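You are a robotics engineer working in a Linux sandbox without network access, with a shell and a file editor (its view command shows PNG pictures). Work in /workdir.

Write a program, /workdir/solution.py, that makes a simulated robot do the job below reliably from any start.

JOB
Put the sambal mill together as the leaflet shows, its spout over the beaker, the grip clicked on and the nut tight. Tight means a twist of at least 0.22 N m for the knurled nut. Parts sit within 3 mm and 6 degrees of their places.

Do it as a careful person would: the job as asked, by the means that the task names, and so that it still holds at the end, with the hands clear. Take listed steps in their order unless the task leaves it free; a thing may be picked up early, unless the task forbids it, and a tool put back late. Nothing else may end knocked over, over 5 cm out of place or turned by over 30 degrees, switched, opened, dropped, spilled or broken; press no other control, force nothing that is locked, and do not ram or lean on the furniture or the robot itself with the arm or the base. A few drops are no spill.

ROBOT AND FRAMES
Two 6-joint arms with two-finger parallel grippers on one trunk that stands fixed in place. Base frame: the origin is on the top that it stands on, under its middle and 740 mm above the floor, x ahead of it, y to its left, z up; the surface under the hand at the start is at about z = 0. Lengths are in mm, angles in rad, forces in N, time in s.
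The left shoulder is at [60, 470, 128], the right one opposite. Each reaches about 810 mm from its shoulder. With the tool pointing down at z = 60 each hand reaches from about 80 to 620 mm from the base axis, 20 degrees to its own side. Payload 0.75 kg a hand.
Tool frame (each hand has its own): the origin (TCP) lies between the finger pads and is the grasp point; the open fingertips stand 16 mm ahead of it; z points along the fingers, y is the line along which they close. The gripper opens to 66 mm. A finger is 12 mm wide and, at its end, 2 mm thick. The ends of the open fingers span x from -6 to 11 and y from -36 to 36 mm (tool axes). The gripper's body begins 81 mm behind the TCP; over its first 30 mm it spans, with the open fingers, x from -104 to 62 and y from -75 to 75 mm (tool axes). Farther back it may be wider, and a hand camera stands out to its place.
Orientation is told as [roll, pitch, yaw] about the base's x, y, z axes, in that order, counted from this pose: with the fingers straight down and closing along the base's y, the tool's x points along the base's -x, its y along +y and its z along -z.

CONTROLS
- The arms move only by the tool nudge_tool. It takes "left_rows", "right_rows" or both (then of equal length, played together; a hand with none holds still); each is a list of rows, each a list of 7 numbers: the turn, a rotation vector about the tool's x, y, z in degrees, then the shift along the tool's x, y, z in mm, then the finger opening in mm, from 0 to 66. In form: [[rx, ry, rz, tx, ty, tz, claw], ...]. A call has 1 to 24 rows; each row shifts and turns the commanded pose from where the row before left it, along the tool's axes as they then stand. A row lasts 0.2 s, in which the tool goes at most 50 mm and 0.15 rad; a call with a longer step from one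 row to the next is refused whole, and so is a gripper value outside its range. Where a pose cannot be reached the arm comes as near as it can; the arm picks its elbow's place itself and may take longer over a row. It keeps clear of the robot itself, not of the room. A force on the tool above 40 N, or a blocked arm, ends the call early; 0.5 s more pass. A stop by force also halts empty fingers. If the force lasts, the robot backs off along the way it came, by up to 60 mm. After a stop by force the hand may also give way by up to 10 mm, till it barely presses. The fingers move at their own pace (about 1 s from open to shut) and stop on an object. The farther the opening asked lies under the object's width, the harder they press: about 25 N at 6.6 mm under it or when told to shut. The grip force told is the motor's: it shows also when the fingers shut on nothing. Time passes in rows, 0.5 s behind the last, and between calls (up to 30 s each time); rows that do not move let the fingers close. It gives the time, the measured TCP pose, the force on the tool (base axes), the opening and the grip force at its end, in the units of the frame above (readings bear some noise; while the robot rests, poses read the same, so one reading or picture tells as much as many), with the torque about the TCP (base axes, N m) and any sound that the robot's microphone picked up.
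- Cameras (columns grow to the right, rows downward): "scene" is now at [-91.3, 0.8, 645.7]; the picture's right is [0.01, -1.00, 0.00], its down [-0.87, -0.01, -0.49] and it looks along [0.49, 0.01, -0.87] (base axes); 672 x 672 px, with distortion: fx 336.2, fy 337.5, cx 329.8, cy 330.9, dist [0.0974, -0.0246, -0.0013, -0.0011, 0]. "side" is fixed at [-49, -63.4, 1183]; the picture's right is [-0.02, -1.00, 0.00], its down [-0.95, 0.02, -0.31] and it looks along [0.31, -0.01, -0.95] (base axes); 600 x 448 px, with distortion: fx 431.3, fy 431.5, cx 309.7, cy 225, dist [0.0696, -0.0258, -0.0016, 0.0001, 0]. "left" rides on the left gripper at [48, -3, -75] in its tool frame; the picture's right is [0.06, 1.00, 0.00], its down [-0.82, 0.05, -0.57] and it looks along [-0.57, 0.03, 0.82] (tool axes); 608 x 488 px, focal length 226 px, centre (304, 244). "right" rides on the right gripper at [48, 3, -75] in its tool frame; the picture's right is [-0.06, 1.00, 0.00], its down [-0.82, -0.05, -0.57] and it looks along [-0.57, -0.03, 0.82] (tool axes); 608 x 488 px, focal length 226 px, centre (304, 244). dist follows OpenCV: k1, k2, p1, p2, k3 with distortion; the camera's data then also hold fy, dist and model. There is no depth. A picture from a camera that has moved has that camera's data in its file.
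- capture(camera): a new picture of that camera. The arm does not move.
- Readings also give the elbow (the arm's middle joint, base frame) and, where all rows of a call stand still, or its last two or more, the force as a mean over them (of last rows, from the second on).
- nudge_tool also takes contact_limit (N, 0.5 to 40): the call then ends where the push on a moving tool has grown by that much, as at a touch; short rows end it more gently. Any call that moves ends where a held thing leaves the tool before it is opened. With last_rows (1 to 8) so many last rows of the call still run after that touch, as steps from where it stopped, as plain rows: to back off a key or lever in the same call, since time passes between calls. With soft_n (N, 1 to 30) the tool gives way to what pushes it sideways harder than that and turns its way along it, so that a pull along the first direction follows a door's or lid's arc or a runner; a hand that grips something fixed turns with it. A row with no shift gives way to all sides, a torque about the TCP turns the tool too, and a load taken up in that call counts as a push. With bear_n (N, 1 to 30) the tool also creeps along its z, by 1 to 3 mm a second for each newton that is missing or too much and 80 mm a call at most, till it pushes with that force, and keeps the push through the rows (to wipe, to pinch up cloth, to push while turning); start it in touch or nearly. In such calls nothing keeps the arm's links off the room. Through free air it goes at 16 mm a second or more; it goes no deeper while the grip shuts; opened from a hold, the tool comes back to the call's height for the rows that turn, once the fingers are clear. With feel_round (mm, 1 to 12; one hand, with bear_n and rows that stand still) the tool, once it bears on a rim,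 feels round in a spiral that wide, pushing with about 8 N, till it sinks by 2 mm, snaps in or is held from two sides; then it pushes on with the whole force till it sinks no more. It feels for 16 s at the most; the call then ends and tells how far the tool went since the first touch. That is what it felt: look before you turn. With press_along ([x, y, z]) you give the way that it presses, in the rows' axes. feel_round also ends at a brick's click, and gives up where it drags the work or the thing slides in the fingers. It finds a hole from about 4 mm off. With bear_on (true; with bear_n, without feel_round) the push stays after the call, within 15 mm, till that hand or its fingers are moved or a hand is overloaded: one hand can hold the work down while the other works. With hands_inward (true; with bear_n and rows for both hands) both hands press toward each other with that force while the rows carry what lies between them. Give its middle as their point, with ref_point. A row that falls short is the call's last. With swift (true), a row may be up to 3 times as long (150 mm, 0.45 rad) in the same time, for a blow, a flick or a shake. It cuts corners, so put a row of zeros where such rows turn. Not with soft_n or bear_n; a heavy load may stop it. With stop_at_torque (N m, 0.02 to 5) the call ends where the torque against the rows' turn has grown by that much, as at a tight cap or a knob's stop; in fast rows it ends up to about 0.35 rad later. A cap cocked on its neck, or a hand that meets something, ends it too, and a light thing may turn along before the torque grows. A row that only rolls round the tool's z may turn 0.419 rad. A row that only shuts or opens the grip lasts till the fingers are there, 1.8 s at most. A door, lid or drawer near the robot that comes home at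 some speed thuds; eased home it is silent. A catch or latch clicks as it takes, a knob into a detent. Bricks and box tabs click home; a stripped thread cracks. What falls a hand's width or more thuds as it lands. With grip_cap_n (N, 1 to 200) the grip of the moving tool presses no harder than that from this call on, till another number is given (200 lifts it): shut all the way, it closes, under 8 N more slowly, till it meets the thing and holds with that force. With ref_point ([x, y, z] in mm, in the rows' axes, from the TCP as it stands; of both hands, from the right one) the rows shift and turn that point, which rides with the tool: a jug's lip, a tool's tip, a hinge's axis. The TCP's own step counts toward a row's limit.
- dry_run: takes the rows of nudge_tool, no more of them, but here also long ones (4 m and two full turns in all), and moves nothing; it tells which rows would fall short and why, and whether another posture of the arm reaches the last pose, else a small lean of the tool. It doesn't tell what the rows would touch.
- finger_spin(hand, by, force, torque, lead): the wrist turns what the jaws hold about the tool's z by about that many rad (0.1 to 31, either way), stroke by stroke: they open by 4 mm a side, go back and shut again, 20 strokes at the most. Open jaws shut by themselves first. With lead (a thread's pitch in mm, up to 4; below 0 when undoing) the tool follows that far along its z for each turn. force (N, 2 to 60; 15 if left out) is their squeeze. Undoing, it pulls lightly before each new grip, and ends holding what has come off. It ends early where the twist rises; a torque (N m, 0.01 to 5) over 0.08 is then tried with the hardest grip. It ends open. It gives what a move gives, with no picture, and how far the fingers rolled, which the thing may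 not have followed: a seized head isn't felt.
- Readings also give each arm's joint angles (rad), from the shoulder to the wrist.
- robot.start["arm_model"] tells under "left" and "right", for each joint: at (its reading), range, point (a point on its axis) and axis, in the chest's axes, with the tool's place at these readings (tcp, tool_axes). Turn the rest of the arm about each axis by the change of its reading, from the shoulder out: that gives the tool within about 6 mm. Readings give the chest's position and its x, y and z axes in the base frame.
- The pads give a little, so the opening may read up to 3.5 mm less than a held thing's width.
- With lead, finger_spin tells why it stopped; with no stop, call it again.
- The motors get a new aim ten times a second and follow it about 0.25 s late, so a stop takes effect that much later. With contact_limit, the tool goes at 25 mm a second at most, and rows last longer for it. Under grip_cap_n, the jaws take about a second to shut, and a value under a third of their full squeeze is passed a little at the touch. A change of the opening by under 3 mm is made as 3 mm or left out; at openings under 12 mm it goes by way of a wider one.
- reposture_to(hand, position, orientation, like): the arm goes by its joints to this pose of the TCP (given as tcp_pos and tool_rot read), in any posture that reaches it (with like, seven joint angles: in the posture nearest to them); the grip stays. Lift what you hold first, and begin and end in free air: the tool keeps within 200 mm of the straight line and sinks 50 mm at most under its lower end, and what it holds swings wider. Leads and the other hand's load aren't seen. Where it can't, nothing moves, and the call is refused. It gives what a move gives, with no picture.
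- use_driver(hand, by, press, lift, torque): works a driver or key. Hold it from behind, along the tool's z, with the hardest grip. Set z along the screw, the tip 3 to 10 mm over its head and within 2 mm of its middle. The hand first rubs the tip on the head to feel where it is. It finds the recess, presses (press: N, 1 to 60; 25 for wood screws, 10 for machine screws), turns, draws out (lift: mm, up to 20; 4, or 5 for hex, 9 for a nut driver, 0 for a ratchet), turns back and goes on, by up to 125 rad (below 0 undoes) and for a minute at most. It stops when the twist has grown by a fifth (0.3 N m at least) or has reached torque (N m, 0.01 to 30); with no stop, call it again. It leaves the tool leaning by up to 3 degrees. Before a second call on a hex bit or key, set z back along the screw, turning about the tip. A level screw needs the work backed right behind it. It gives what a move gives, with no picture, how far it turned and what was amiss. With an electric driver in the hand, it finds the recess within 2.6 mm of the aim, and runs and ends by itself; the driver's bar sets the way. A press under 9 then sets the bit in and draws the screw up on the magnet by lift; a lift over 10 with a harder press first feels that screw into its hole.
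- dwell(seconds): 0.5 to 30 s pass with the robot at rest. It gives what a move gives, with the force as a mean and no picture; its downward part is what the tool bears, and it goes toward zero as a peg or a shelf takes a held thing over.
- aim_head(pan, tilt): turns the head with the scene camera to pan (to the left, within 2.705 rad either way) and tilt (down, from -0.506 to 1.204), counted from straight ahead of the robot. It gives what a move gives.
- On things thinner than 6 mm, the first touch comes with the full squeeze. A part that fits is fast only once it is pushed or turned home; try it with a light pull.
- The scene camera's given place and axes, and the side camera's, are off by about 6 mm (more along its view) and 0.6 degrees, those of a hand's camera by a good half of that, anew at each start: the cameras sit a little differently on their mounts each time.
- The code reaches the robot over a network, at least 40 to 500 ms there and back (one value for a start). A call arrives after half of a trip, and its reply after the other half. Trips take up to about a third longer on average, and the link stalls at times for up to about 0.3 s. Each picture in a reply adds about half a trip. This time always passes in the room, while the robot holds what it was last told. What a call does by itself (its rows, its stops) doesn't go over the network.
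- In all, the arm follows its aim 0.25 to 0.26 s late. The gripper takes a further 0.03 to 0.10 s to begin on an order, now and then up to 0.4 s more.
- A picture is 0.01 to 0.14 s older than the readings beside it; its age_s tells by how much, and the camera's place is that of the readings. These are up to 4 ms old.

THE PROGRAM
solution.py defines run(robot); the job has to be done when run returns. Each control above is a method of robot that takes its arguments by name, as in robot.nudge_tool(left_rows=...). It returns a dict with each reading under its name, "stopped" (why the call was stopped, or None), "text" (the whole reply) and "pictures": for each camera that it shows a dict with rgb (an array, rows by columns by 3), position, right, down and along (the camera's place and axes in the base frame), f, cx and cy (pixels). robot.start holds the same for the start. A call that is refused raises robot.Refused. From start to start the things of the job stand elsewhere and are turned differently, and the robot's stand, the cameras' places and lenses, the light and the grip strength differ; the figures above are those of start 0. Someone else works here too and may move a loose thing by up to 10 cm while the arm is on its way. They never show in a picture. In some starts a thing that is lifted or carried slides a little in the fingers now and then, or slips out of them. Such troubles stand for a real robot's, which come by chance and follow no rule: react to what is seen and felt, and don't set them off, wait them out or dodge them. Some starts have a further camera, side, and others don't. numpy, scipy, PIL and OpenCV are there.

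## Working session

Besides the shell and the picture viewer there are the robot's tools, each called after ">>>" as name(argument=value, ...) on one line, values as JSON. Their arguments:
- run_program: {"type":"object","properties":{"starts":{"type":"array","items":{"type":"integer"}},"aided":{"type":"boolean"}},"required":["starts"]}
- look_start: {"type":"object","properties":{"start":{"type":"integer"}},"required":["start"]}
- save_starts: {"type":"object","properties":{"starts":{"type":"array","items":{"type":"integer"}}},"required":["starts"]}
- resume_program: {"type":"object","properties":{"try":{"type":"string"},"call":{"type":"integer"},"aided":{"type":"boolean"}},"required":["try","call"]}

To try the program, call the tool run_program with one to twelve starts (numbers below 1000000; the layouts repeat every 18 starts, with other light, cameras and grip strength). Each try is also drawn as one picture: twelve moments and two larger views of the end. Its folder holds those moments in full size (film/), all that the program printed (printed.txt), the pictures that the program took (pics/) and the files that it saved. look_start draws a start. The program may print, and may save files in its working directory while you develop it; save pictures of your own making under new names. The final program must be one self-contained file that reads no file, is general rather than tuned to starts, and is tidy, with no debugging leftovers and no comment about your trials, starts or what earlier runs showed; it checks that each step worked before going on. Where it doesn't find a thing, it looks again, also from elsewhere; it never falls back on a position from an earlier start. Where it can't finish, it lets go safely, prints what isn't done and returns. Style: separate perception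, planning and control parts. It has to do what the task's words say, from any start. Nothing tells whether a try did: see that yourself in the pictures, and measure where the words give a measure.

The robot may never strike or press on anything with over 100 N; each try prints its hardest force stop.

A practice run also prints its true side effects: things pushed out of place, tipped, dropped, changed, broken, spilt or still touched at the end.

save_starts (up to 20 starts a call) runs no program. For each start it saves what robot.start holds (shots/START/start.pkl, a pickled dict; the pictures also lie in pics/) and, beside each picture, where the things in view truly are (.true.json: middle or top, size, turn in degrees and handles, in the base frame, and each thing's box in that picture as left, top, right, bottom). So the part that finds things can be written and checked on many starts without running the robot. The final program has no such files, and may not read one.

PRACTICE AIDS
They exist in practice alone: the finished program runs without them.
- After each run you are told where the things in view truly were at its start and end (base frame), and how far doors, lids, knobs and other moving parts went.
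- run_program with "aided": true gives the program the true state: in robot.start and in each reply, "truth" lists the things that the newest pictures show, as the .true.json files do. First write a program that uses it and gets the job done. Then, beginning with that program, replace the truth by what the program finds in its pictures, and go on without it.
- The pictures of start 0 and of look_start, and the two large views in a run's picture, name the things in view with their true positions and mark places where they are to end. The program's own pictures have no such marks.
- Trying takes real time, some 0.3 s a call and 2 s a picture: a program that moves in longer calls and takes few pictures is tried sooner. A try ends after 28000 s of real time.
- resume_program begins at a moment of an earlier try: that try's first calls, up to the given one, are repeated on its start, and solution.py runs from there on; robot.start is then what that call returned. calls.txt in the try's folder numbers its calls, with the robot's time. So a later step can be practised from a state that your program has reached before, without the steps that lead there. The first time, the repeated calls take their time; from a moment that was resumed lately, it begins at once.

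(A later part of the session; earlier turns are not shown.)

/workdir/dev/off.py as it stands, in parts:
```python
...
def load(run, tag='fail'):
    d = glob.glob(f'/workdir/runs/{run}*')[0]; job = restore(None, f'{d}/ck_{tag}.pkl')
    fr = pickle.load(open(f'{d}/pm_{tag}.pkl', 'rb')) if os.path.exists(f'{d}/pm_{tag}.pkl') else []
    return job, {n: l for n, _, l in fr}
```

```bash
cd /workdir/dev; sed -n 1,290p src/m_job.py
```

```text
# ======================================================================================================
# Control: the job
# ======================================================================================================

class Seat(NamedTuple):
    """Heights of a part's underside: when it has been put on, when it comes over the spindle's or pin's tip and
    when it meets what guides it; that guide's name, and the turn after which the part fits again (0: any)."""
    height: float
    entry: float
    tight: float
    guide: str
    period: int = 0


SEATS = {'beaker': Seat(PLATE_TOP, 15, 15, 'base'),
         'pan': Seat(FLANGE_TOP, SPINDLE_TOP, BOSS_TOP, 'base', 360),
         'stone': Seat(74, SPINDLE_TOP, BOSS_TOP, 'base', 90),
         'spacer': Seat(87, SPINDLE_TOP, SPINDLE_TOP, 'spindle'),
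         'runner': Seat(97, SPINDLE_TOP, SPINDLE_TOP, 'spindle'),
         'hopper': Seat(112, SPINDLE_TOP, 118, 'runner'),
         'crank': Seat(163.3, SPINDLE_TOP, SPINDLE_TOP - 14, 'spindle', 60),
         'spring': Seat(180.5, SPINDLE_TOP, SPINDLE_TOP, 'spindle'),
         'nut': Seat(207.5, SPINDLE_TOP, SPINDLE_TOP, 'spindle'),
         'grip': Seat(175.0, 198.3, 198.3, 'crank')}
TURNS_WITH = {'crank': 'runner', 'grip': 'crank'}
WEIGHTS = {'base': {'base': 2.0}, 'spindle': {}, 'runner': {'runner': 2.0},
           'crank': {'crank': 2.0, 'base': 0.3, 'spindle': 0.3}}
SPACER_FALL, APPROACH, MILL_RADIUS = 13.0, 26.0, 55.0
NUT_HOME, NUT_PITCH, NUT_TWIST = 198.5, 1.5, 0.22
GRIP_TOP, CLICK_FORCE = 48.0, 32.0
PARKED = {'left': frame((290, 480, 320), TOOL_DOWN), 'right': frame((290, -480, 320), TOOL_DOWN)}
SWEEP_SPOTS = ((470, 70), (120, 110), (380, 330), (160, 300))
ATTEMPTS = 6


class Job:
    """Takes the steps of the leaflet."""

    def __init__(self, robot):
        self.robot, self.world, self.head_fix = robot, World(), np.eye(4)
        self.handled, self.tried = set(), []
        self.arms = {side: Arm(robot, side, self.world) for side in SHOULDERS}

    # ---- getting about -----------------------------------------------------------------------------------

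    def obstacles(self, *but):
        return Obstacles(self.world.things(*but), self.world.clutter)

    def travel(self, arm, pose):
        """Takes an arm to a pose by a free way; the other arm is parked first."""
        for other in self.arms.values():
            if other is not arm:
                self.park(other)
        self.route(arm, pose)

    def route(self, arm, pose):
        bulk = Bulk(max(arm.claw, arm.width), load_corners(*arm.load[:2]) if arm.load else None)
        arm.go(*find_route(arm.side, arm.joints, joints_for(arm.side, pose), bulk, self.obstacles()))

    def park(self, arm):
        if np.linalg.norm(arm.pose[:3, 3] - PARKED[arm.side][:3, 3]) > 50:
            self.route(arm, PARKED[arm.side])

    def lift_clear(self, arm):
        """Lifts the hand straight up till it and its load are off the table or the mill."""
        low = (arm.pose @ arm.load.pose if arm.load else shifted(arm.pose, -UP * 20))[:3, 3]
        on_mill = np.linalg.norm(low[:2] - self.world.base[:2, 3]) < 110 and low[2] > 60
        arm.rise((SPINDLE_TOP + APPROACH if on_mill else HOVER - 20) - low[2], 10.0)

    # ---- looking -----------------------------------------------------------------------------------------

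    def head_view(self):
        for arm in self.arms.values():
            self.park(arm)
        view = View(self.robot.capture(camera='scene')['pictures']['scene'])
        view.pose = self.head_fix @ view.pose
        return view

    def hand_view(self, arm, target, distance):
        """A picture of the target from above by this hand's camera, or None where the arm can't get there."""
        choices = viewpoints(arm.side, target, arm.mount, self.obstacles(), distance, 262)
        if not choices:
            return None
        arm.claw = 66.0
        self.travel(arm, tool_pose(arm.side, min(choices, key=lambda joints: np.abs(joints - arm.joints).max())))
        return arm.look()

    def calibrate(self, arm):
        """Shows the base to the hand's camera from four postures that differ widely."""
        world, visited = self.world, []
        middle = carry(world.base, (-20, 0, 60))
        choices = [joints for distance in (230, 300)
                   for joints in viewpoints(arm.side, middle, arm.mount, self.obstacles(), distance, 262)]
        while world.calibration.count(arm.side) < 4:
            if len(visited) > 8 or not choices:
                raise Trouble(f'the {arm.side} camera does not find the base')
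            apart = [min(np.linalg.norm((joints - other) * (3, 3, 3, 1, 2, 0.5)) for other in visited) if visited
                     else -np.abs(joints - arm.joints).max() for joints in choices]
            visited.append(choices[int(np.argmax(apart))])
            self.travel(arm, tool_pose(arm.side, visited[-1]))
            view, rough = arm.look(), world.calibration.count(arm.side) < 2
            doubt = doubt_from_camera(view.pose, world.base, *((10, 2.5) if rough else (4, 1)))
            fit = world.sight_mill(view, world.base, doubt, 70 if rough else 18)
            if fit and fit.length > 400:
                world.calibration.add(arm.side, arm.joints, view, fit)

    def get_bearings(self):
        """Finds the base and the leaflet, and calibrates both arms and the head camera on the base."""
        head, world = self.head_view(), self.world
        if not world.find_mill(head):
            raise Trouble('the base is not to be seen')
        seen = world.base
        for arm in self.arms.values():
            self.calibrate(arm)
        fit = fit_shape(head, world.mill(), seen, doubt_from_camera(head.pose, world.base, 7, 0.6), ROBOT_BODY,
                        prior=world.base)
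        self.head_fix = world.base @ inverse(fit.pose)

    def locate(self, name):
        """Looks for a part from the head, then on the mill if it has been handled, then all over the table."""
        world, view = self.world, self.head_view()
        world.survey(view, [part for part in SEATS if part not in world.fitted], True)
        world.clutter = find_clutter(view, world.things())
        if name in world.loose or (name in self.handled and self.is_on_mill(name)):
            return
        for arm, sign in zip(self.arms.values(), (1, -1)):
            for x, y in SWEEP_SPOTS:
                view = self.hand_view(arm, np.array([x, sign * y, 0.0]), 330)
                if view:
                    world.survey(view, [name], False)
                if name in world.loose:
                    return
        raise Trouble(f'the {name} is nowhere to be seen')

    def mill_view(self, spot):
        """A picture from above of a point given in the base's frame, and the base's pose as that picture has it."""
        spot = carry(self.world.base, spot)
        for arm in sorted(self.arms.values(), key=lambda arm: np.linalg.norm(SHOULDERS[arm.side] - spot)):
            view = self.hand_view(arm, spot, 170)
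            if view:
                return view, self.sight_mill(arm, view).pose
        raise Trouble('neither hand can look at the mill')

    def is_on_mill(self, name):
        """Looks whether a part that was lost has come to lie on the mill, and notes it if so."""
        place = self.places(name)[0]
        view, base = self.mill_view(carry(place, UP * 10))
        if name not in ROUND:
            self.world.fitted[name] = place
            self.world.sight_turn(view, name, base, 180)
            place = self.world.fitted.pop(name)
        return self.note_placed(view, name, base, place)

    def note_placed(self, view, name, base, place):
        """Notes a part as fitted where the picture shows it in its place, or as loose where it is stuck near it."""
        fit = self.world.sight_fitted(view, name, base, place)
        miss = step_between(place, fit.pose)
        say('PLACED', name, fit.score, miss)
        if fit.score < 0.4:
            return False
        if np.linalg.norm(miss[:2]) < 3.5 and miss[2] < 6 and np.linalg.norm(miss[3:5]) < 7:
            self.world.fitted[name] = standing(*place[:3, 3], yaw_of(fit.pose))
        else:
            self.world.loose[name] = self.world.base @ fit.pose
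        return True

    def sight_load(self, arm, view, doubt=(0.7, 0.3, 0.7, 0.7, 1.2, 0.7), needed=True):
        """Fits the part in the fingers anew."""
        name, held, _ = arm.load
        fit = seek_held(view, name, arm.pose, held, doubt, [(self.world.mill(), self.world.base)])
        say('held', name, fit.score, fit.length, step_between(arm.pose @ held, fit.pose))
        show(view, name, fit.pose, self.world.standing_fast())
        if fit.score > (0.3 if needed else 0.5):
            arm.load = arm.load._replace(pose=inverse(arm.pose) @ fit.pose)
        elif needed:
            raise Trouble(f'the {name} does not sit in the fingers as it should')

    def sight_mill(self, arm, view, before=None, guide='spindle'):
        """The mill's fit as this hand sees it from here, building on a fit made close by."""
        pose = before.pose if before else self.world.base
        doubt = 2 * before.covariance + doubt_from_camera(view.pose, pose, 0.4, 0.1) if before else \
            doubt_from_camera(view.pose, pose, 2.0, 0.5)
        fit = self.world.sight_mill(view, pose, doubt, 3 if before else 8, arm.carried(), **WEIGHTS[guide])
        return fit or Fit(pose, 0.0, 0.0, doubt)

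    # ---- taking ------------------------------------------------------------------------------------------

    def places(self, name):
        """Each pose in the base's frame in which the part may be put on."""
        seat, fitted = SEATS[name], self.world.fitted
        place = frame((RING_X * (name == 'beaker'), 0, seat.height))
        if name == 'crank':
            place = standing(0, 0, seat.height, yaw_of(fitted['runner']) + 30)
        if name == 'grip':
            place = frame(carry(fitted['crank'], (CRANK_LENGTH, 0, seat.height - SEATS['crank'].height)))
        return spun(place, range(0, 360, seat.period or 15))

    def approach(self, name):
        """Plans the part's move and looks at it from above, till plan and picture agree."""
        world, seat = self.world, SEATS[name]
        fall = SPACER_FALL * (name == 'spacer')
        for _ in range(3):
            planned, goals = world.loose[name], [(0.0, shifted(world.base @ place, UP * fall)) for place in self.places(name)]
            move = plan_move(name, planned, goals, seat.entry + APPROACH + 6 - seat.height - fall,
                             self.obstacles(name), self.tried)
            say('plan', name, move.side, move.cost, move.final, joints_for(move.side, planned @ move.hold),
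                joints_for(move.side, move.goal @ move.hold))
            arm = self.arms[move.side]
            arm.claw = GRASPS[name].opening
            self.travel(arm, lookout(arm.side, planned @ move.hold, LOOKS[name][1], self.obstacles()))
            world.sight_loose(arm.look(), name, 25)
            change = step_between(planned, world.loose[name])
            if np.linalg.norm(change[:2]) < 9 and abs(change[5]) < 8:
                break
        return move

    def take(self, arm, name, hold):
        """Grasps a part with this hold and lifts it."""
        world, tips = self.world, np.array([2.75, 0, 17])
        self.route(arm, shifted(world.loose[name] @ hold, UP * 45))
        arm.reach(shifted(world.loose[name] @ hold, UP * 30))
        world.sight_loose(arm.look(), name, 5)
        pose = world.loose[name]
        self.tried.append(pose @ hold)
        target = carry(pose @ hold, tips)
        if arm.descend(tips, target) > 3:
            raise Trouble(f'something is in the way of the fingers at the {name}')
        arm.ease_off()
        say('at', target - carry(arm.pose, tips), step_between(arm.pose, pose @ hold)[3:])
        held = inverse(arm.pose) @ pose
        held[1, 3] = inverse(hold)[1, 3]
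        arm.grip(0.0)
        say('width', arm.width, arm.read('grip_force'))
        if arm.width < max(GRASPS[name].width - 5, 0.8):
            raise Trouble(f'the fingers missed the {name}')
        arm.load = Load(name, held, hold)
        self.handled.add(name)
        for either in self.arms.values():
            either.clicked = False
        del world.loose[name]
        away = carry(pose, SHAPES[name].cloud)[:, :2] - world.base[:2, 3]
        overhang = MILL_RADIUS + 12 - np.linalg.norm(away, axis=1).min()
        if 'pan' in world.fitted and 0 < overhang < 25:
            arm.glide(UP * 12)
            arm.glide(np.r_[unit(away.mean(0)) * (overhang + 4), 0])
        self.lift_clear(arm)
        self.sight_load(arm, arm.look(), (1.5, 0.6, 1.5, 1.5, 2.5, 1.5))

    # ---- placing -----------------------------------------------------------------------------------------

    def bring_over(self, arm, place):
        """Brings the load over its place on the mill and looks at both; gives the mill's fit and the place."""
        name, seat, world, mill = arm.load.name, SEATS[arm.load.name], self.world, None

        def above(base):
            return base @ shifted(place, UP * (seat.entry + APPROACH - place[2, 3])) @ inverse(arm.load.pose)

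        shifts = [np.zeros(3)]
        if seat.guide in ('spindle', 'crank'):
            shifts = side_looks(arm.side, arm.view, arm.mount, above(world.base), arm.load,
                                carry(world.base, np.r_[place[:2, 3], seat.entry]))
        for shift in shifts:
            hand = shifted(above(mill.pose if mill else world.base), shift)
            if joint_room(joints_for(arm.side, hand)) < -4:
                raise Trouble(f'the {name} has turned too far in the fingers')
            if mill is None:
                self.travel(arm, shifted(hand, UP * 6))
            arm.reach(hand)
            view = arm.look()
            self.sight_load(arm, view)
            if name == 'grip' and mill is None:
                world.sight_turn(view, 'crank', self.sight_mill(arm, view).pose, 10, arm.carried())
                place = frame(self.places(name)[0][:3, 3], place[:3, :3])
            mill = self.sight_mill(arm, view, mill, seat.guide)
        hand = above(mill.pose)
        say('over', step_between(arm.pose, hand))
        if np.linalg.norm(step_between(arm.pose, hand)[3:]) > 1.2:
            arm.reach(hand)
        arm.glide((hand - arm.pose)[:3, 3] * (1, 1, 0))
        return mill, place

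    def work_down(self, arm, target, enough, push=3.5):
        """Lowers the load toward the target, wiggling it where it sticks; tells whether it came near enough."""
        origin, keyed = arm.load.pose[:3, 3], bool(SEATS[arm.load.name].period)
        left = arm.descend(origin, target, False, push, 4.0)
        for radius, twist in ((3.5, 5.0), (4.5, 8.0), (5.5, 13.0)):
            say('left', left - enough, arm.read('contact_force'))
            if left < enough:
                break
            arm.wiggle(origin, radius, twist * keyed)
```

```bash
cd /workdir/dev; sed -n 290,520p src/m_job.py; cat src/e_world.py
```

```text
            arm.wiggle(origin, radius, twist * keyed)
            left = arm.descend(origin, target, False, push, 4.0)
        return left < enough

    def thread_on(self, arm, place, mill):
        """Brings the load onto what guides it; tells whether it went on."""
        seat = SEATS[arm.load.name]

        def spot(height):
            return carry(mill.pose, np.r_[place[:2, 3], height])

        if seat.entry - seat.tight > APPROACH:
            if arm.descend(arm.load.pose[:3, 3], spot(seat.tight + APPROACH), stride=14.0) > 5:
                return False
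            view = arm.look()
            self.sight_load(arm, view)
            mill.covariance = mill.covariance + doubt_from_camera(view.pose, mill.pose, 0.5, 0.1)
            mill.pose = self.sight_mill(arm, view, mill, seat.guide).pose
        arm.descend(arm.load.pose[:3, 3], spot(seat.tight + 0.5))
        say('aimed', step_between(arm.pose @ arm.load.pose, mill.pose @ frame(np.r_[place[:2, 3], seat.tight], place[:3, :3])))
        depth = min(8.0, seat.tight - seat.height)
        return self.work_down(arm, spot(seat.tight - depth - 1), 1 + depth / 2)

    def seat(self, arm, place, mill):
        """Slides the load down to its place; tells whether it is found to sit there."""
        name, origin, height = arm.load.name, arm.load.pose[:3, 3], mill.pose[2, 3] / 2 + place[2, 3]
        leeway = np.clip((SEATS[name].tight - SEATS[name].height) / 2, 3.5, 7.0)
        bottom = np.r_[carry(arm.pose, origin)[:2], height]
        if name == 'spacer':
            return arm.descend(origin, bottom + UP * (SPACER_FALL + 3), push=8.0, stride=14.0) < 8
        arm.descend(origin, bottom + UP * (16 if name == 'crank' else 4), push=8.0, stride=14.0)
        self.work_down(arm, bottom - UP * 5, 5 + 0.7 * leeway, 3.5 if GRASPS[name].wall else 5.0)
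        if name != 'spring':
            self.sight_load(arm, arm.look(), (1.5, 0.5, 1.5, 2, 3, 1.5), False)
        pose = arm.pose @ arm.load.pose
        arm.ease_off()
        say('SEAT', name, pose[2, 3] - height, step_between(mill.pose @ place, pose))
        return pose[2, 3] - height < leeway and (angle_between(pose[:3, 2], UP) < 6 or name not in ('beaker', 'hopper'))

    def let_go(self, arm):
        """Opens the fingers and lifts the hand off."""
        opening, arm.load = GRASPS[arm.load.name].let_go(arm.width), None
        arm.grip(opening)
        self.lift_clear(arm)

    def put(self, arm, goal):
        """Fits the load to the mill and looks whether it has stayed in place."""
        name, world = arm.load.name, self.world
        place = min(self.places(name), key=lambda other: abs(wrap(yaw_of(world.base @ other) - yaw_of(goal))))
        for _ in range(3):
            mill, place = self.bring_over(arm, place)
            if self.thread_on(arm, place, mill) and self.seat(arm, place, mill):
                break
            self.lift_clear(arm)
        else:
            self.tried.append(goal @ arm.load.hold)
            raise Trouble(f'the {name} does not go on')
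        place = world.fitted[name] = standing(*place[:3, 3], yaw_of(inverse(mill.pose) @ arm.pose @ arm.load.pose))
        self.let_go(arm)
        back = shifted(arm.pose, -unit(arm.pose[:3, 2] * (1, 1, 0)) * 45)
        if joint_room(joints_for(arm.side, back)) > 0:
            self.route(arm, back)
        view = arm.look()
        base = self.sight_mill(arm, view).pose
        del world.fitted[name]
        self.note_placed(view, name, base, place)

    def set_down(self, arm, goal):
        """Puts the load on the table: level where the hand can turn so, else with the hand as it took it."""
        name, held, hold = arm.load
        if Access(self.obstacles(), arm.width, HOVER, 3.0).rate(arm.side, goal @ inverse(held)):
            hold = inverse(held)
        self.travel(arm, shifted(goal @ hold, UP * (HOVER - 20)))
        arm.descend(inverse(hold)[:3, 3], goal[:3, 3] + UP * 4, stride=14.0)
        arm.descend(inverse(hold)[:3, 3], goal[:3, 3] - UP * 8, False)
        arm.ease_off()
        self.world.loose[name] = goal
        self.let_go(arm)

    # ---- the steps ---------------------------------------------------------------------------------------

    def fit(self, name):
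        """Puts a part on the mill, if need be by way of a handier place on the table."""
        for _ in range(3):
            if name not in self.world.fitted:
                if name in TURNS_WITH:
                    view, base = self.mill_view(UP * SEATS['spring'].height)
                    self.world.sight_turn(view, TURNS_WITH[name], base, 30 if name == 'crank' else 180)
                self.locate(name)
            if name not in self.world.fitted:
                move = self.approach(name)
                arm = self.arms[move.side]
                self.take(arm, name, move.hold)
                (self.put if move.final else self.set_down)(arm, move.goal)
        if name not in self.world.fitted:
            raise Trouble(f'the {name} does not stay in its place')
        self.tried.clear()

    def turn_nut(self, arm, poses, resistance):
        """One stroke. Gives the torque read at every second pose; where that has outgrown the resistance of the
        freely running nut, the stroke goes on for about a fifth of a turn only."""
        arm.reach(poses[0])
        arm.grip(0.0)
        if abs(arm.width - GRASPS['nut'].width) > 4:
            raise Trouble('the fingers missed the nut')
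        torques = []
        for first in range(0, len(poses) - 3, 3):
            ran = arm.sweep(poses[first:first + 4])
            torques.append(arm.read('torque')[2])
            if not ran or np.any(np.greater(torques, resistance[:len(torques)] + 0.12)[:-3]):
                break
        arm.grip(GRASPS['nut'].let_go(0))
        arm.sweep(poses[first + 3::-1])
        return np.array(torques)

    def tighten(self):
        """Screws the nut down and turns on till the fingers have slipped on it in several strokes."""
        world = self.world
        stroke = plan_stroke(carry(world.base, UP * SPINDLE_TOP), self.obstacles('nut'))
        arm, height = self.arms[stroke.side], world.fitted['nut'][2, 3]
        poses = stroke.poses(carry(world.base, UP * (height + 40)))
        arm.claw = GRASPS['nut'].let_go(0)
        self.travel(arm, poses[len(poses) // 2])
        base = self.sight_mill(arm, arm.look()).pose
        self.route(arm, stroke.poses(carry(base, UP * (height + 25)))[0])
        sweep = (len(poses) - 1) // 3 * 22.5
        free, twists = [], []
        for _ in range(int(1.5 * (SEATS['nut'].height - NUT_HOME) / NUT_PITCH * 360 / sweep) + 8):
            resistance = np.median(free, 0) if len(free) > 2 else np.full(len(poses), np.inf)
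            torques = self.turn_nut(arm, stroke.poses(carry(base, UP * height)), resistance)
            growth = torques - resistance[:len(torques)]
            say('stroke', height, torques, growth)
            if np.sort(growth)[-2:].mean() > 0.15:
                twists.append(growth.max())
            elif len(torques) == (len(poses) - 1) // 3 and not twists:
                free.append(torques)
            height = NUT_HOME if twists else max(height - NUT_PITCH * sweep / 360, NUT_HOME)
            world.fitted['nut'] = frame(UP * height)
            if sum(twist > NUT_TWIST + 0.03 for twist in twists) >= 4 or len(twists) >= 9:
                break
        self.lift_clear(arm)
        self.nut_twist = max(twists, default=0.0)
        say('TWIST', np.array(twists), level=0)

    def click_on(self):
        """Presses on the grip with shut fingers, ever harder, till it is heard to click."""
        world, place = self.world, self.world.fitted['grip']
        if any(arm.clicked for arm in self.arms.values()):
            return
        top = carry(world.base @ place, UP * GRIP_TOP)
        side, pose = plan_press(top, self.obstacles())
        arm, tips = self.arms[side], carry(inverse(pose), top)
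        arm.claw = 66.0
        self.travel(arm, shifted(pose, UP * 45))
        arm.reach(shifted(pose, UP * 30))
        view = arm.look()
        base = self.sight_mill(arm, view, guide='crank').pose
        fit = world.sight_fitted(view, 'grip', base, place)
        top = carry(base @ (fit.pose if fit.score > 0.4 else place), UP * GRIP_TOP)
        arm.grip(0.0)
        arm.descend(tips, top + UP * 2)
        arm.descend(tips, top - UP * 12, False)
        force = 0.0
        while force < CLICK_FORCE and not arm.clicked and carry(arm.pose, tips)[2] > top[2] - 14:
            force += 4.0
            ran = arm.press(tips, 4.0)
            say('press', force, arm.read('contact_force'), carry(arm.pose, tips) - top, arm.clicked)
            if not ran:
                force = 0.0
                break
        arm.press(tips, -force)
        arm.rise(40)
        if not arm.clicked:
            raise Trouble('the grip has not clicked')

    def recover(self):
        """Puts down what the hands hold and lifts them clear."""
        for arm in self.arms.values():
            if not arm.load and arm.claw < arm.width + 3:
                arm.grip(min(arm.width + 14, 66.0))
            self.lift_clear(arm)
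            if arm.load:
                self.set_down(arm, resting_place(arm.side, arm.load, self.obstacles(), arm.pose[:2, 3]))

    def persist(self, step):
        """Takes a step, starting over where it does not work out."""
        for attempt in range(ATTEMPTS):
            try:
                if attempt:
                    self.recover()
                return step()
            except (Trouble, self.robot.Refused) as trouble:
                say('TROUBLE', trouble, level=0)
                post_mortem(self, f't{STATE["calls"]}', False)  # DEV
                last = trouble
        raise Trouble(last)

    def withdraw(self):
        """Lets go of everything, as gently as can be, and parks both arms."""
        for step in (self.recover, *(partial(self.retire, arm) for arm in self.arms.values())):
            try:
                step()
            except (Trouble, self.robot.Refused) as trouble:
                print(f'While withdrawing: {trouble}.')

    def retire(self, arm):
        if arm.load:
            self.let_go(arm)
        self.park(arm)

    def steps(self):
        """The leaflet's steps in their order, by name."""
        steps = {'find the base': self.get_bearings}
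        for name in SEATS:
            steps[f'fit the {name}'] = partial(self.fit, name)
            if name == 'nut':
                steps['tighten the nut'] = self.tighten
        return {**steps, 'click the grip on': self.click_on}


def run(robot):
    job = Job(robot)
    left = job.steps()
    try:
        for name, step in list(left.items()):
            job.persist(step)
            del left[name]
        print('The mill is put together.')
    except Trouble as trouble:
        print(f'Stopped because {trouble}. Not done: {", ".join(left)}.')
    job.withdraw()
# ======================================================================================================
# Perception: what is where
# ======================================================================================================

class World:
    """What is known of the things: loose parts in the robot's frame, fitted ones in the frame of the mill's base."""

    def __init__(self):
        self.calibration = Calibration(standing(0, 0))
        self.furniture, self.clutter = list(ROBOT_BODY), np.zeros((0, 3))
        self.fitted, self.loose, self.merits, self.missed = {}, {}, {}, []

    @property
    def base(self):
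        return self.calibration.base

    def standing_fast(self, *but):
        """(shape, pose) of the furniture and of the mill as far as it is built."""
        return self.furniture + [(SHAPES[name], self.base @ pose) for name, pose in self.fitted.items()
                                 if name not in but]

    def lying_loose(self, *but):
        return [(SHAPES[name], pose) for name, pose in self.loose.items() if name not in but]

    def things(self, *but):
        return self.standing_fast(*but) + self.lying_loose(*but)

    def mill(self, **weights):
        """The mill as one shape. Fitted parts have some play, so their edges count little unless asked for."""
        weights = {'base': 1.0, 'spindle': 2.0, **weights}
        return Group([(SHAPES[name], pose, weights.get(name, 0.3)) for name, pose in self.fitted.items()])

    def find_mill(self, view):
        """Finds the bare base and the leaflet in a picture of the whole table; tells whether the base is there."""
        fit = find_base(view)
        if fit is not None:
            self.calibration = Calibration(fit.pose)
            self.fitted = {'base': np.eye(4), 'spindle': np.eye(4)}
            leaflet = find_leaflet(view, fit.pose)
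            self.furniture = ROBOT_BODY + ([] if leaflet is None else [(SHAPES['leaflet'], leaflet)])
        return fit is not None

    def sight_mill(self, view, pose, doubt, reach, others=(), **weights):
        """Fits the mill within reach of a pose: first its body, then with the spindle, which is thin enough to be
        mistaken by its own width."""
        others, body = [*ROBOT_BODY[:2], *self.lying_loose(), *others], self.mill(**{**weights, 'spindle': 0.0})
        far = reach > 20
        fit = seek_shape(view, body, spun(pose, (-5, 0, 5) if far else (0,)), doubt, reach, others, 6 if far else 2)
        fit = fit_shape(view, body, fit.pose, doubt, others, (1.3, 1.0, 0.9), pose)
        fit = probe_shape(view, self.mill(**weights), fit.pose, 9 * fit.covariance, doubt, others, pose)
        say('mill', fit.score, fit.length, 'tip', carry(fit.pose, UP * SPINDLE_TOP) - carry(pose, UP * SPINDLE_TOP), step_between(pose, fit.pose)[3:])
        show(view, 'mill', fit.pose, others, self.fitted)
        return fit if fit.score > 0.4 and fit.length > 120 else None

    def survey(self, view, names, from_afar):
        """Brings the places of the named parts up to date from a picture. From afar, a part is not believed to be
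        where a close look has failed to find it."""
        search, found = Search(view, self.standing_fast() + self.lying_loose(*names)), []
        for name in names:
            if name in self.loose:
                if search.shown(name, self.loose[name]) < 0.6:
                    continue
                found.append(search.recheck(name, self.loose[name]))
                if found[-1][0] > max(0.75 * self.merits.get(name, 0.0), 0.35):
                    continue
            found += search.sightings(name)
        found = [(merit, name, pose) for merit, name, pose in found if not (from_afar and any(
            name == other and np.linalg.norm(pose[:2, 3] - spot) < 15 for other, spot in self.missed))]
        for name, (merit, pose) in share_out(found).items():
            say('  seen', name, merit, pose[:3, 3], level=2)
            self.loose[name], self.merits[name] = settled(name, pose, view.eye), merit

    def sight_loose(self, view, name, reach):
        """Fits a loose part within reach of its known place and notes the fit."""
        start, others = self.loose[name], self.things(name)
        doubt = (8, 8, 1.2, 0.6, 0.6, 6)
        fit = seek_resting(view, name, start, reach, others, doubt) if reach > 10 else \
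            seek_shape(view, SHAPES[name], [start], doubt, reach, others, keep=2)
        fit = probe_shape(view, SHAPES[name], fit.pose, np.diag(np.square((1, 1, 1, 0.2, 0.2, 4))), doubt, others,
                          tries=100, keep=2)
        spin = rotvec(fit.pose[:3, :3] @ start[:3, :3].T)[2]
        period = 0 if name in ROUND and name != 'grip' else {'stone': 90, 'runner': 60}.get(name, 360)
        pose = frame(fit.pose[:3, 3], turn('z', wrap(spin, period) if period else 0) @ start[:3, :3])
        pose = settled(name, pose, view.eye)
        say('part', name, fit.score, fit.length, step_between(start, pose), np.sqrt(np.diag(fit.covariance))[:3])
        show(view, name, fit.pose, others)
        if fit.score < 0.45:
            self.missed.append((name, self.loose.pop(name)[:2, 3]))
            raise Trouble(f'the {name} is not where it was')
        self.loose[name] = pose

    def sight_turn(self, view, name, base, span, others=()):
        """Notes how a fitted part is turned about the spindle, within that span of how it was."""
        others = [(SHAPES[other], base @ pose) for other, pose in self.fitted.items() if other != name] + list(others)
        shape, place, doubt = SHAPES[name], self.fitted[name], (0.7, 0.7, 1.2, 0.7, 0.7, 3)
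        centred = fit_shape(view, shape, base @ place, doubt, others, (1.5, 1.2, 0.9)).pose
        starts = spun(centred, np.arange(-span, span, 2.5))
        starts.sort(key=lambda start: -Trace(view, shape, start, others).score(start, 1.0))
        fit = max((fit_shape(view, shape, start, doubt, others, (1.5, 1.2, 0.9, 0.9)) for start in starts[:4]),
                  key=lambda entry: entry.evidence)
        yaw = yaw_of(inverse(base) @ fit.pose)
        say('turn', name, fit.score, fit.length, wrap(yaw - yaw_of(place)))
        show(view, name, fit.pose, others)
        if fit.score > 0.5 and fit.length > 150:
            self.fitted[name] = standing(*place[:3, 3], yaw)

    def sight_fitted(self, view, name, base, place):
        """Fits a part near its place on the mill, or stuck above it; the fit's pose is in the base's frame."""
        others = [(SHAPES[other], base @ pose) for other, pose in self.fitted.items() if other != name]
        fits = [probe_shape(view, SHAPES[name], shifted(base @ place, UP * lift), np.diag(np.square((1, 1, 2, 1, 1, 4))),
                            (1.2, 1.2, 3, 2, 2, 5), others, tries=80, keep=2) for lift in (0, 6, 12)]
        fit = max(fits, key=lambda entry: entry.score + 0.04 * (entry is fits[0]))
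        say('fitted', name, [entry.score for entry in fits], fit.length, step_between(base @ place, fit.pose), np.sqrt(np.diag(fit.covariance)))
        show(view, name, fit.pose, others)
        fit.pose = inverse(base) @ (without_spin(fit.pose, base @ place) if name in ROUND else fit.pose)
        return fit
```

```bash
cd /workdir/dev; cat lg.py; echo ------; cat dbg.py; echo -----; cat t_run.py; echo ----; cat off.py; echo; cat q1.py; echo; ls ../runs/037_start15 | head -40
```

```text
import sys,glob,re
run=glob.glob(f'/workdir/runs/{sys.argv[1]}*')[0]; rs=[tuple(map(int,a.split('-'))) for a in sys.argv[2:] if a[0].isdigit()]; v='v' in sys.argv
for l in open(run+'/log.txt'):
    m=re.match(r'\[(\d+)\]( +)',l)
    if m and any(a<=int(m[1])<=b for a,b in rs) and (v or len(m[2])==1) and ' seen ' not in l: print(re.sub(r'\[ ','[',l.strip())[:140])
------
import pickle, glob, os, time, traceback
from PIL import Image, ImageDraw
np.set_printoptions(suppress=True, precision=2, linewidth=200)
STATE = {'calls': 0, 'rec': None, 'log': None}
def say(*a, level=1):
    t = f"[{STATE['calls']}] " + ' '.join(f'{x:.2f}' if isinstance(x, (float, np.floating)) else ' '.join(str(np.array(x)).split()) if isinstance(x, np.ndarray) or (isinstance(x, list) and x and not isinstance(x[0], tuple)) else str(x) for x in a)
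    if STATE['log'] is None: STATE['log'] = open('log.txt', 'w')
    STATE['log'].write(t + '\n'); STATE['log'].flush()
    if level == 0: print(t)
def show(view, name, pose, others=(), fitted=None):
    os.makedirs('fits', exist_ok=True)
    k = 0
    while os.path.exists(f"fits/{STATE['calls']:04d}_{k}_{name}.pkl"): k += 1
    names = {id(s): n for n, s in SHAPES.items()}
    pickle.dump(dict(pic=STATE.get('pic'), truth=STATE.get('truth'), cam=view.pose, blocked=np.packbits(view.blocked), name=name, pose=pose, fitted=fitted, others=[(names[id(s)], p) for s, p in others if id(s) in names]), open(f"fits/{STATE['calls']:04d}_{k}_{name}.pkl", 'wb'))
class Rec:
    def __init__(s, robot):
        s._r = robot; s.start = robot.start; s.Refused = robot.Refused; s.log = [('start', {}, s._strip(robot.start))]; STATE['rec'] = s
    def _strip(s, r):
        r = dict(r); r['pictures'] = {k: {a: b for a, b in v.items() if a != 'rgb'} for k, v in r.get('pictures', {}).items()}; return r
    def __getattr__(s, n):
        f = getattr(s._r, n)
        def g(**kw):
            r = f(**kw); s.log.append((n, kw, s._strip(r))); STATE['calls'] += 1
            if n == 'capture':
                STATE['pic'] = os.path.abspath(max(glob.glob(f"pics/*_{kw['camera']}.png"), key=lambda f: int(f[5:].split('_')[0]), default='')); STATE['truth'] = r.get('truth')
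            elif r.get('stopped') or 'short' in r['text'] or any(w in r['text'].lower() for w in ('heard',)): say('TEXT', r.get('stopped'), '|', ' / '.join(l for l in r['text'].split('\n') if not l.startswith(('left', 'right', 'chest', 'head ', 'time')))[:400])
            return r
        return g
    def save(s): pickle.dump(s.log, open('log.pkl', 'wb'))
def checkpoint(job, tag):
    w = dict(job.world.__dict__); w['calibration'] = w['calibration'].__dict__; w['furniture'] = [p for _, p in w['furniture'][len(ROBOT_BODY):]]
    def arm(a):
        d = {k: v for k, v in a.__dict__.items() if k not in ('robot', 'world')}; d['reply'] = STATE['rec']._strip(a.reply)
        d['view'] = a.view and {k: v for k, v in a.view.__dict__.items() if k != '_slopes'}; d['load'] = a.load and tuple(a.load); return d
    d = dict(job={k: v for k, v in job.__dict__.items() if k not in ('robot', 'arms', 'world')}, world=w, calls=STATE['calls'], arms={s: arm(a) for s, a in job.arms.items()})
    pickle.dump(d, open(f'ck_{tag}.pkl', 'wb')); say('CHECKPOINT', tag, STATE['calls'], level=STATE.get('quiet', 0))
def restore(robot, path):
    d = pickle.load(open(path, 'rb')); job = Job.__new__(Job); job.handled, job.tried = set(), []; job.__dict__.update(d['job']); job.robot = robot
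    w = job.world = World(); w.__dict__.update(d['world']); w.calibration = Calibration.__new__(Calibration); w.calibration.__dict__.update(d['world']['calibration'])
    w.furniture = ROBOT_BODY + [(SHAPES['leaflet'], p) for p in w.furniture]; job.arms = {}
    for s, v in d['arms'].items():
        a = Arm.__new__(Arm); a.unsure = a.clicked = False; a.__dict__.update(v); a.robot = robot; a.world = w; job.arms[s] = a; a.load = a.load and Load(*(a.load + (inverse(a.load[1]),))[:3])
        if a.view: x = View.__new__(View); x.__dict__.update(a.view); x._slopes = {}; a.view = x
    STATE['calls'] = d['calls']; return job
def post_mortem(job, tag='fail', loud=True):
    import sys
    tb, frames = sys.exc_info()[2], []
    while tb:
        frames.append((tb.tb_frame.f_code.co_name, tb.tb_lineno, {k: v for k, v in tb.tb_frame.f_locals.items() if isinstance(v, (np.ndarray, float, int, str))})); tb = tb.tb_next
    pickle.dump(frames, open(f'pm_{tag}.pkl', 'wb')); STATE['quiet'] = 1; checkpoint(job, tag)
    say(' > '.join(f'{n}:{l}' for n, l, _ in frames[1:]), repr(sys.exc_info()[1]), level=0 if loud else 1); say(traceback.format_exc(), level=2)
-----
RESUME, STEPS = None, []
def run(robot):
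    robot = Rec(robot); STATE['quiet'] = 1; job = None
    try:
        job = restore(robot, RESUME) if RESUME else Job(robot)
        steps = list(job.steps().items()); tags = [n.split()[0] if n.split()[0] != 'fit' else n.split()[-1] for n, _ in steps]
        first = tags.index(STEPS[0]) if STEPS else 0; last = tags.index(STEPS[-1]) if len(STEPS) > 1 else len(tags)
        if RESUME and any(a.load for a in job.arms.values()) or RESUME and '/ck_t' in RESUME and 'tighten' not in RESUME: job.recover()
        done = []
        for tag, (name, step) in list(zip(tags, steps))[first:last + 1]:
            job.persist(step); checkpoint(job, tag); robot.save(); done.append(f"{tag}@{STATE['calls']}")
            if tag == 'find': say('cal', job.world.calibration.state, [step_between(a.told_mount, a.mount) for a in job.arms.values()])
        job.withdraw()
    except Exception:
        post_mortem(job)
    print(' '.join(done)); robot.save()
----
"""offline: job, frames = load('031')"""
exec(open('/workdir/dev/tools.py').read())
exec(open('/workdir/dev/dbg.py').read())
def say(*a, level=1): print(*a) if level < 2 else None
def show(*a, **k): pass
def load(run, tag='fail'):
    d = glob.glob(f'/workdir/runs/{run}*')[0]; job = restore(None, f'{d}/ck_{tag}.pkl')
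    fr = pickle.load(open(f'{d}/pm_{tag}.pkl', 'rb')) if os.path.exists(f'{d}/pm_{tag}.pkl') else []
    return job, {n: l for n, _, l in fr}

from tools import *
run=glob.glob(f'/workdir/runs/{sys.argv[1]}*')[0]; L=pickle.load(open(run+'/log.pkl','rb')); side=sys.argv[2]; a,b=map(int,sys.argv[3].split('-')); off=int(sys.argv[4]) if len(sys.argv)>4 else 0
np.set_printoptions(suppress=True,precision=1,linewidth=200)
for i in range(a,b+1):
    n,kw,r=L[i-off]
    if n=='capture': print(i,'cap'); continue
    rows=np.array(kw.get(side+'_rows',[[0]*7]))
    print(i,len(rows),rows[:,:6].sum(0),np.array(r[side+'_tcp_pos']),np.degrees(r[side+'_joint angles']),np.array(r[side+'_contact_force']),r['time_s'])

calls.txt
ck_beaker.pkl
ck_fail.pkl
ck_find.pkl
ck_t64.pkl
ck_t66.pkl
ck_t68.pkl
ck_t70.pkl
ck_t72.pkl
ck_t74.pkl
ck_t76.pkl
film
film.png
fits
log.pkl
log.txt
pics
pm_fail.pkl
pm_t64.pkl
pm_t66.pkl
pm_t68.pkl
pm_t70.pkl
pm_t72.pkl
pm_t74.pkl
pm_t76.pkl
printed.txt
solution.py
```

```bash
cd /workdir/dev; python lg.py 037_start15 40-90 v | cut -c1-400 | head -60
```

```text
[40] width 51.70 25.40
[43]   firm/slid 0.79 0.79 0.00 [0. 0. 0. 0. 0. -0.]
[43] held beaker 0.79 950.72 [-0.04 0.17 0.31 0.06 0.09 0. ]
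[47]   firm/slid 0.79 0.79 0.00 [0. -0. 0. -0.01 -0. 0. ]
[47] held beaker 0.79 946.95 [-0.05 -0.12 0.12 -0.23 0.06 0. ]
[47] mill 0.68 2250.99 tip [0.29 -0.4 -1.4 ] [-0.06 0.06 -0.01]
[47] over [0.22 -1.67 -1.26 -0.29 -0.04 0.12]
[49]   down [0.03 1.68 -22.26] 8.00 [0. 4.6 1.3]
[50]   down [-0.89 3.89 -15.87] 8.00 [0.7 -1.3 3.1]
[51]   down [-0.51 0.92 -9.27] 5.29 [0.6 -2.7 3.1]
[52]   down [-0.73 0.65 -6.97] 3.09 [0.3 -2.4 3.5]
[53]   down [-0.7 0.34 -4.57] 2.32 [0.2 -2.1 3.1]
[54]   down [-0.66 -0.4 -2.18] 2.00 [1.8 -1.2 2.7]
[55]   down [-0.53 -0.32 -0.57] 2.00 [1.6 -1.1 2.5]
[55] aimed [-0.53 -0.32 -1.07 0.62 -0.05 -0.12]
[56]   down [-0.21 -0.75 -2.49] 3.50 [0.9 -0.8 3.2]
[57]   down [-0.41 -0.39 -2.3 ] 3.50 [0.7 -1.7 7.2]
[57] left -1.20 [0.7 -1.7 7.2]
[58]   down [-0.46 0.52 -5.23] 3.50 [-1.1 -1.7 10.7]
[58] left -2.22 [-1.1 -1.7 10.7]
[59]   firm/slid 0.77 0.77 0.00 [0. -0. 0. -0. -0.01 -0.11]
[59] held beaker 0.77 943.60 [-0.32 0.26 0.32 0.47 0.45 -0. ]
[60] SEAT beaker 0.28 [-0.12 0.37 0.87 -0.27 -0.16 -0.06]
[64] TEXT None |
[64] TROUBLE the left arm was held up
[64] CHECKPOINT t64 64
[64] fit:2032 > put:2000 > route:1707 > go:1533 Trouble('the left arm was held up')
[64] Traceback (most recent call last):
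[66] CHECKPOINT beaker 66
[66] TROUBLE it found no way there; nothing moved
[66] CHECKPOINT t66 66
[66] fit:2027 > locate:1770 > head_view:1723 > park:1711 > route:1707 > go:1526 > anchor:1541 > g:2195 > call:67 > _answer:53 Refused('it fo
[66] Traceback (most recent call last):
[68] TROUBLE it found no way there; nothing moved
[68] CHECKPOINT t68 68
[68] fit:2027 > locate:1770 > head_view:1723 > park:1711 > route:1707 > go:1526 > anchor:1541 > g:2195 > call:67 > _answer:53 Refused('it fo
[68] Traceback (most recent call last):
[70] TROUBLE it found no way there; nothing moved
[70] CHECKPOINT t70 70
[70] fit:2027 > locate:1770 > head_view:1723 > park:1711 > route:1707 > go:1526 > anchor:1541 > g:2195 > call:67 > _answer:53 Refused('it fo
[70] Traceback (most recent call last):
[72] TROUBLE it found no way there; nothing moved
[72] CHECKPOINT t72 72
[72] fit:2027 > locate:1770 > head_view:1723 > park:1711 > route:1707 > go:1526 > anchor:1541 > g:2195 > call:67 > _answer:53 Refused('it fo
[72] Traceback (most recent call last):
[74] TROUBLE it found no way there; nothing moved
[74] CHECKPOINT t74 74
[74] fit:2027 > locate:1770 > head_view:1723 > park:1711 > route:1707 > go:1526 > anchor:1541 > g:2195 > call:67 > _answer:53 Refused('it fo
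[74] Traceback (most recent call last):
[76] TROUBLE it found no way there; nothing moved
[76] CHECKPOINT t76 76
[76] fit:2027 > locate:1770 > head_view:1723 > park:1711 > route:1707 > go:1526 > anchor:1541 > g:2195 > call:67 > _answer:53 Refused('it fo
[76] Traceback (most recent call last):
[76] CHECKPOINT fail 76
[76] persist:2134 Trouble(Refused('it found no way there; nothing moved'))
[76] Traceback (most recent call last):
```

```bash
cd /workdir/dev; python q1.py 037_start15 left 58-76; python - <<'P'
import pickle,numpy as np
np.set_printoptions(suppress=True,precision=1,linewidth=200)
L=pickle.load(open('/workdir/runs/037_start15/log.pkl','rb'))
for i in (63,64,65,66):
    n,kw,r=L[i]; print(i,n,np.array(kw.get('left_rows',[[0]]))); print(r['text'])
P
tail -20 ../runs/037_start15/calls.txt | cut -c1-300
```

```text
58 2 [ 0.   0.   0.  -1.6 -0.1  3.1] [189.4  75.9  41.2] [ 84.6  21.6   0.  102.2 -30.8  63.3 -63.2] [-1.1 -1.7 10.7] 115.3
59 cap
60 2 [ 0.   0.   0.   2.8  0.2 -5.7] [189.4  75.9  41.3] [ 84.6  21.6   0.  102.2 -30.9  63.4 -63.2] [1.  0.3 2.7] 116.6
61 3 [0. 0. 0. 0. 0. 0.] [187.9  76.5  40.6] [ 84.6  21.6   0.  102.2 -30.3  63.4 -63.6] [-0.1 -0.9  1.4] 118.0
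62 6 [  0.    0.    0.   21.4   1.7 -42.6] [187.4  82.3  78. ] [ 84.6  18.    0.   99.8 -28.6  70.2 -67.5] [-0.7  0.7 -5.7] 119.7
63 3 [ 0.   0.   0.   4.6  0.4 -9.2] [187.4  81.1  88.7] [ 84.6  17.2   0.   98.6 -28.3  71.7 -68.5] [ 0.5  1.2 -5.1] 120.9
64 4 [  0.9   0.1   0.4 -44.2  -0.8 -13.5] [145.8  70.1  88.9] [ 90.4  18.6   0.   96.4 -27.2  74.7 -63.9] [ 0.9  9.2 -0.6] 121.8
65 3 [0. 0. 0. 0. 0. 0.] [145.8  69.9  89. ] [ 90.4  18.6   0.   96.4 -27.2  74.8 -63.8] [ 0.4  7.9 -0.3] 123.0
66 1 [0 0 0 0 0 0] [145.7  69.8  89.1] [ 90.4  18.6   0.   96.3 -27.2  74.8 -63.8] [ 0.5  7.4 -0.5] 124.2
67 3 [0. 0. 0. 0. 0. 0.] [145.6  69.6  89.1] [ 90.4  18.7   0.   96.3 -27.2  74.8 -63.8] [1.1 6.2 0.6] 125.5
68 1 [0 0 0 0 0 0] [145.4  69.5  89.3] [ 90.4  18.7   0.   96.3 -27.2  74.8 -63.8] [ 0.8  5.9 -0.5] 126.7
69 3 [0. 0. 0. 0. 0. 0.] [145.3  69.3  89.3] [ 90.4  18.7   0.   96.2 -27.2  74.8 -63.8] [ 0.9  5.8 -0.2] 128.0
70 1 [0 0 0 0 0 0] [145.3  69.2  89.4] [ 90.4  18.7   0.   96.2 -27.2  74.8 -63.8] [-0.6  6.  -0.4] 129.1
71 3 [0. 0. 0. 0. 0. 0.] [145.3  69.1  89.4] [ 90.4  18.7   0.   96.2 -27.2  74.8 -63.8] [0.  5.  0.6] 130.4
72 1 [0 0 0 0 0 0] [145.2  69.   89.4] [ 90.4  18.7   0.   96.2 -27.2  74.8 -63.8] [1.5 4.9 0.5] 131.6
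73 3 [0. 0. 0. 0. 0. 0.] [145.3  69.   89.3] [ 90.4  18.7   0.   96.1 -27.2  74.8 -63.8] [0.8 4.4 0.6] 132.9
74 1 [0 0 0 0 0 0] [145.2  68.9  89.3] [ 90.4  18.7   0.   96.1 -27.2  74.8 -63.7] [1.5 4.9 0. ] 134.1
75 3 [0. 0. 0. 0. 0. 0.] [145.2  68.8  89.4] [ 90.4  18.7   0.   96.1 -27.2  74.8 -63.7] [1.  4.6 0.1] 135.4
76 1 [0 0 0 0 0 0] [145.2  68.8  89.4] [ 90.4  18.7   0.   96.1 -27.2  74.8 -63.7] [ 0.5  2.7 -0.1] 136.5
63 nudge_tool [[ 0.   0.   0.   2.3  0.2 -4.6 66. ]
 [ 0.   0.   0.   2.3  0.2 -4.6 66. ]
 [ 0.   0.   0.   0.   0.   0.  66. ]]
time_s: 120.9
left_tcp_pos: [187.4, 81.1, 88.7]
left_tool_rot: [0.003, 0.475, -2.861]
left_contact_force: [0.5, 1.2, -5.1]
left_torque: [-0.16, -0.05, -0.01]
left_gripper_width: 65.7
left_grip_force: 0.0
left_joint angles: [1.477, 0.3, 0.0, 1.721, -0.494, 1.251, -1.196]
left_elbow: [73.9, 325.0, 397.0]
right_tcp_pos: [288.9, -479.3, 325.1]
right_tool_rot: [0.01, -0.033, 0.004]
right_contact_force: [-0.1, 0.2, 1.0]
right_torque: [-0.03, 0.01, -0.04]
right_gripper_width: 66.0
right_grip_force: 0.0
right_joint angles: [-0.052, -0.398, 0.0, 1.639, 0.014, 1.868, -0.052]
right_elbow: [-1.1, -467.0, 428.0]
left joints allow a turn about the tool's z of: [1.745, -4.189]
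chest position: [-0.0, 0.0, 128.1]
chest axes: [[1.0, 0.0, 0.0], [0.0, 1.0, 0.0], [0.0, 0.0, 1.0]]
head pan, tilt: [0.134, 1.173]
64 nudge_tool [[  0.6  -0.2   0.1 -24.4   0.7  -6.9  66. ]
 [  0.6  -0.1   0.1 -24.5  -1.   -6.9  66. ]
 [  0.    0.    0.    0.    0.    0.   66. ]
 [ -0.2   0.3   0.2   4.8  -0.5   0.3  66. ]]
time_s: 121.8
left_tcp_pos: [145.8, 70.1, 88.9]
left_tool_rot: [0.007, 0.477, -2.857]
left_contact_force: [0.9, 9.2, -0.6]
left_torque: [-0.02, -0.02, -0.16]
left_gripper_width: 65.7
left_grip_force: 0.0
left_joint angles: [1.578, 0.325, 0.0, 1.682, -0.475, 1.304, -1.115]
left_elbow: [58.9, 318.0, 393.0]
left hand out of reach, approached as far as the arm can: row 2 (row 2: the arm would meet the robot's body; short by 7.0 mm and 0.0 rad)
right_tcp_pos: [288.9, -479.3, 325.1]
right_tool_rot: [0.01, -0.033, 0.004]
right_contact_force: [-0.2, 0.1, -0.1]
right_torque: [-0.03, 0.01, -0.08]
right_gripper_width: 66.0
right_grip_force: 0.0
right_joint angles: [-0.052, -0.398, 0.0, 1.639, 0.014, 1.868, -0.052]
right_elbow: [-1.1, -467.0, 428.0]
left joints allow a turn about the tool's z of: [1.92, -4.189]
chest position: [-0.0, 0.0, 128.1]
chest axes: [[1.0, 0.0, 0.0], [0.0, 1.0, 0.0], [0.0, 0.0, 1.0]]
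head pan, tilt: [0.134, 1.173]
65 nudge_tool [[ 0.  0.  0.  0.  0.  0. 66.]
 [ 0.  0.  0.  0.  0.  0. 66.]
 [ 0.  0.  0.  0.  0.  0. 66.]]
time_s: 123.0
left_tcp_pos: [145.8, 69.9, 89.0]
left_tool_rot: [0.009, 0.477, -2.854]
left_contact_force: [0.4, 7.9, -0.3]
left_mean force: [0.62, 8.3, -0.45]
left_torque: [-0.04, -0.04, -0.18]
left_gripper_width: 65.7
left_grip_force: 0.1
left_joint angles: [1.578, 0.325, 0.0, 1.682, -0.475, 1.306, -1.114]
left_elbow: [58.9, 318.0, 393.0]
right_tcp_pos: [288.9, -479.3, 325.1]
right_tool_rot: [0.01, -0.033, 0.004]
right_contact_force: [1.1, 0.1, 0.5]
right_mean force: [0.5, 0.21, -0.14]
right_torque: [-0.02, -0.01, 0.0]
right_gripper_width: 66.0
right_grip_force: 0.1
right_joint angles: [-0.052, -0.398, 0.0, 1.639, 0.014, 1.868, -0.052]
right_elbow: [-1.1, -467.0, 428.0]
left joints allow a turn about the tool's z of: [1.92, -4.189]
chest position: [-0.0, 0.0, 128.1]
chest axes: [[1.0, 0.0, 0.0], [0.0, 1.0, 0.0], [0.0, 0.0, 1.0]]
head pan, tilt: [0.134, 1.173]
66 nudge_tool [[0]]
time_s: 124.2
left_tcp_pos: [145.7, 69.8, 89.1]
left_tool_rot: [0.009, 0.475, -2.854]
left_contact_force: [0.5, 7.4, -0.5]
left_mean force: [0.52, 7.53, 0.05]
left_torque: [-0.05, -0.04, -0.15]
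left_gripper_width: 65.7
left_grip_force: 0.0
left_joint angles: [1.578, 0.325, 0.0, 1.681, -0.475, 1.306, -1.114]
left_elbow: [58.9, 318.0, 393.0]
right_tcp_pos: [288.9, -479.3, 325.1]
right_tool_rot: [0.01, -0.033, 0.004]
right_contact_force: [0.0, 0.6, 0.6]
right_mean force: [0.48, 0.33, -0.1]
right_torque: [-0.02, 0.04, -0.04]
right_gripper_width: 66.0
right_grip_force: 0.1
right_joint angles: [-0.052, -0.398, 0.0, 1.639, 0.014, 1.868, -0.052]
right_elbow: [-1.1, -467.0, 428.0]
right joints allow a turn about the tool's z of: [2.967, -2.967]
chest position: [-0.0, 0.0, 128.1]
chest axes: [[1.0, 0.0, 0.0], [0.0, 1.0, 0.0], [0.0, 0.0, 1.0]]
head pan, tilt: [0.134, 1.173]
57 114.4 s nudge_tool
58 115.3 s nudge_tool
59 115.4 s capture
60 116.6 s nudge_tool
61 118.0 s nudge_tool
62 119.7 s nudge_tool
63 120.9 s nudge_tool
64 121.8 s nudge_tool
65 123.0 s nudge_tool
66 124.2 s nudge_tool
67 125.5 s nudge_tool
68 126.7 s nudge_tool
69 128.0 s nudge_tool
70 129.1 s nudge_tool
71 130.4 s nudge_tool
72 131.6 s nudge_tool
73 132.9 s nudge_tool
74 134.1 s nudge_tool
75 135.4 s nudge_tool
76 136.5 s nudge_tool
```

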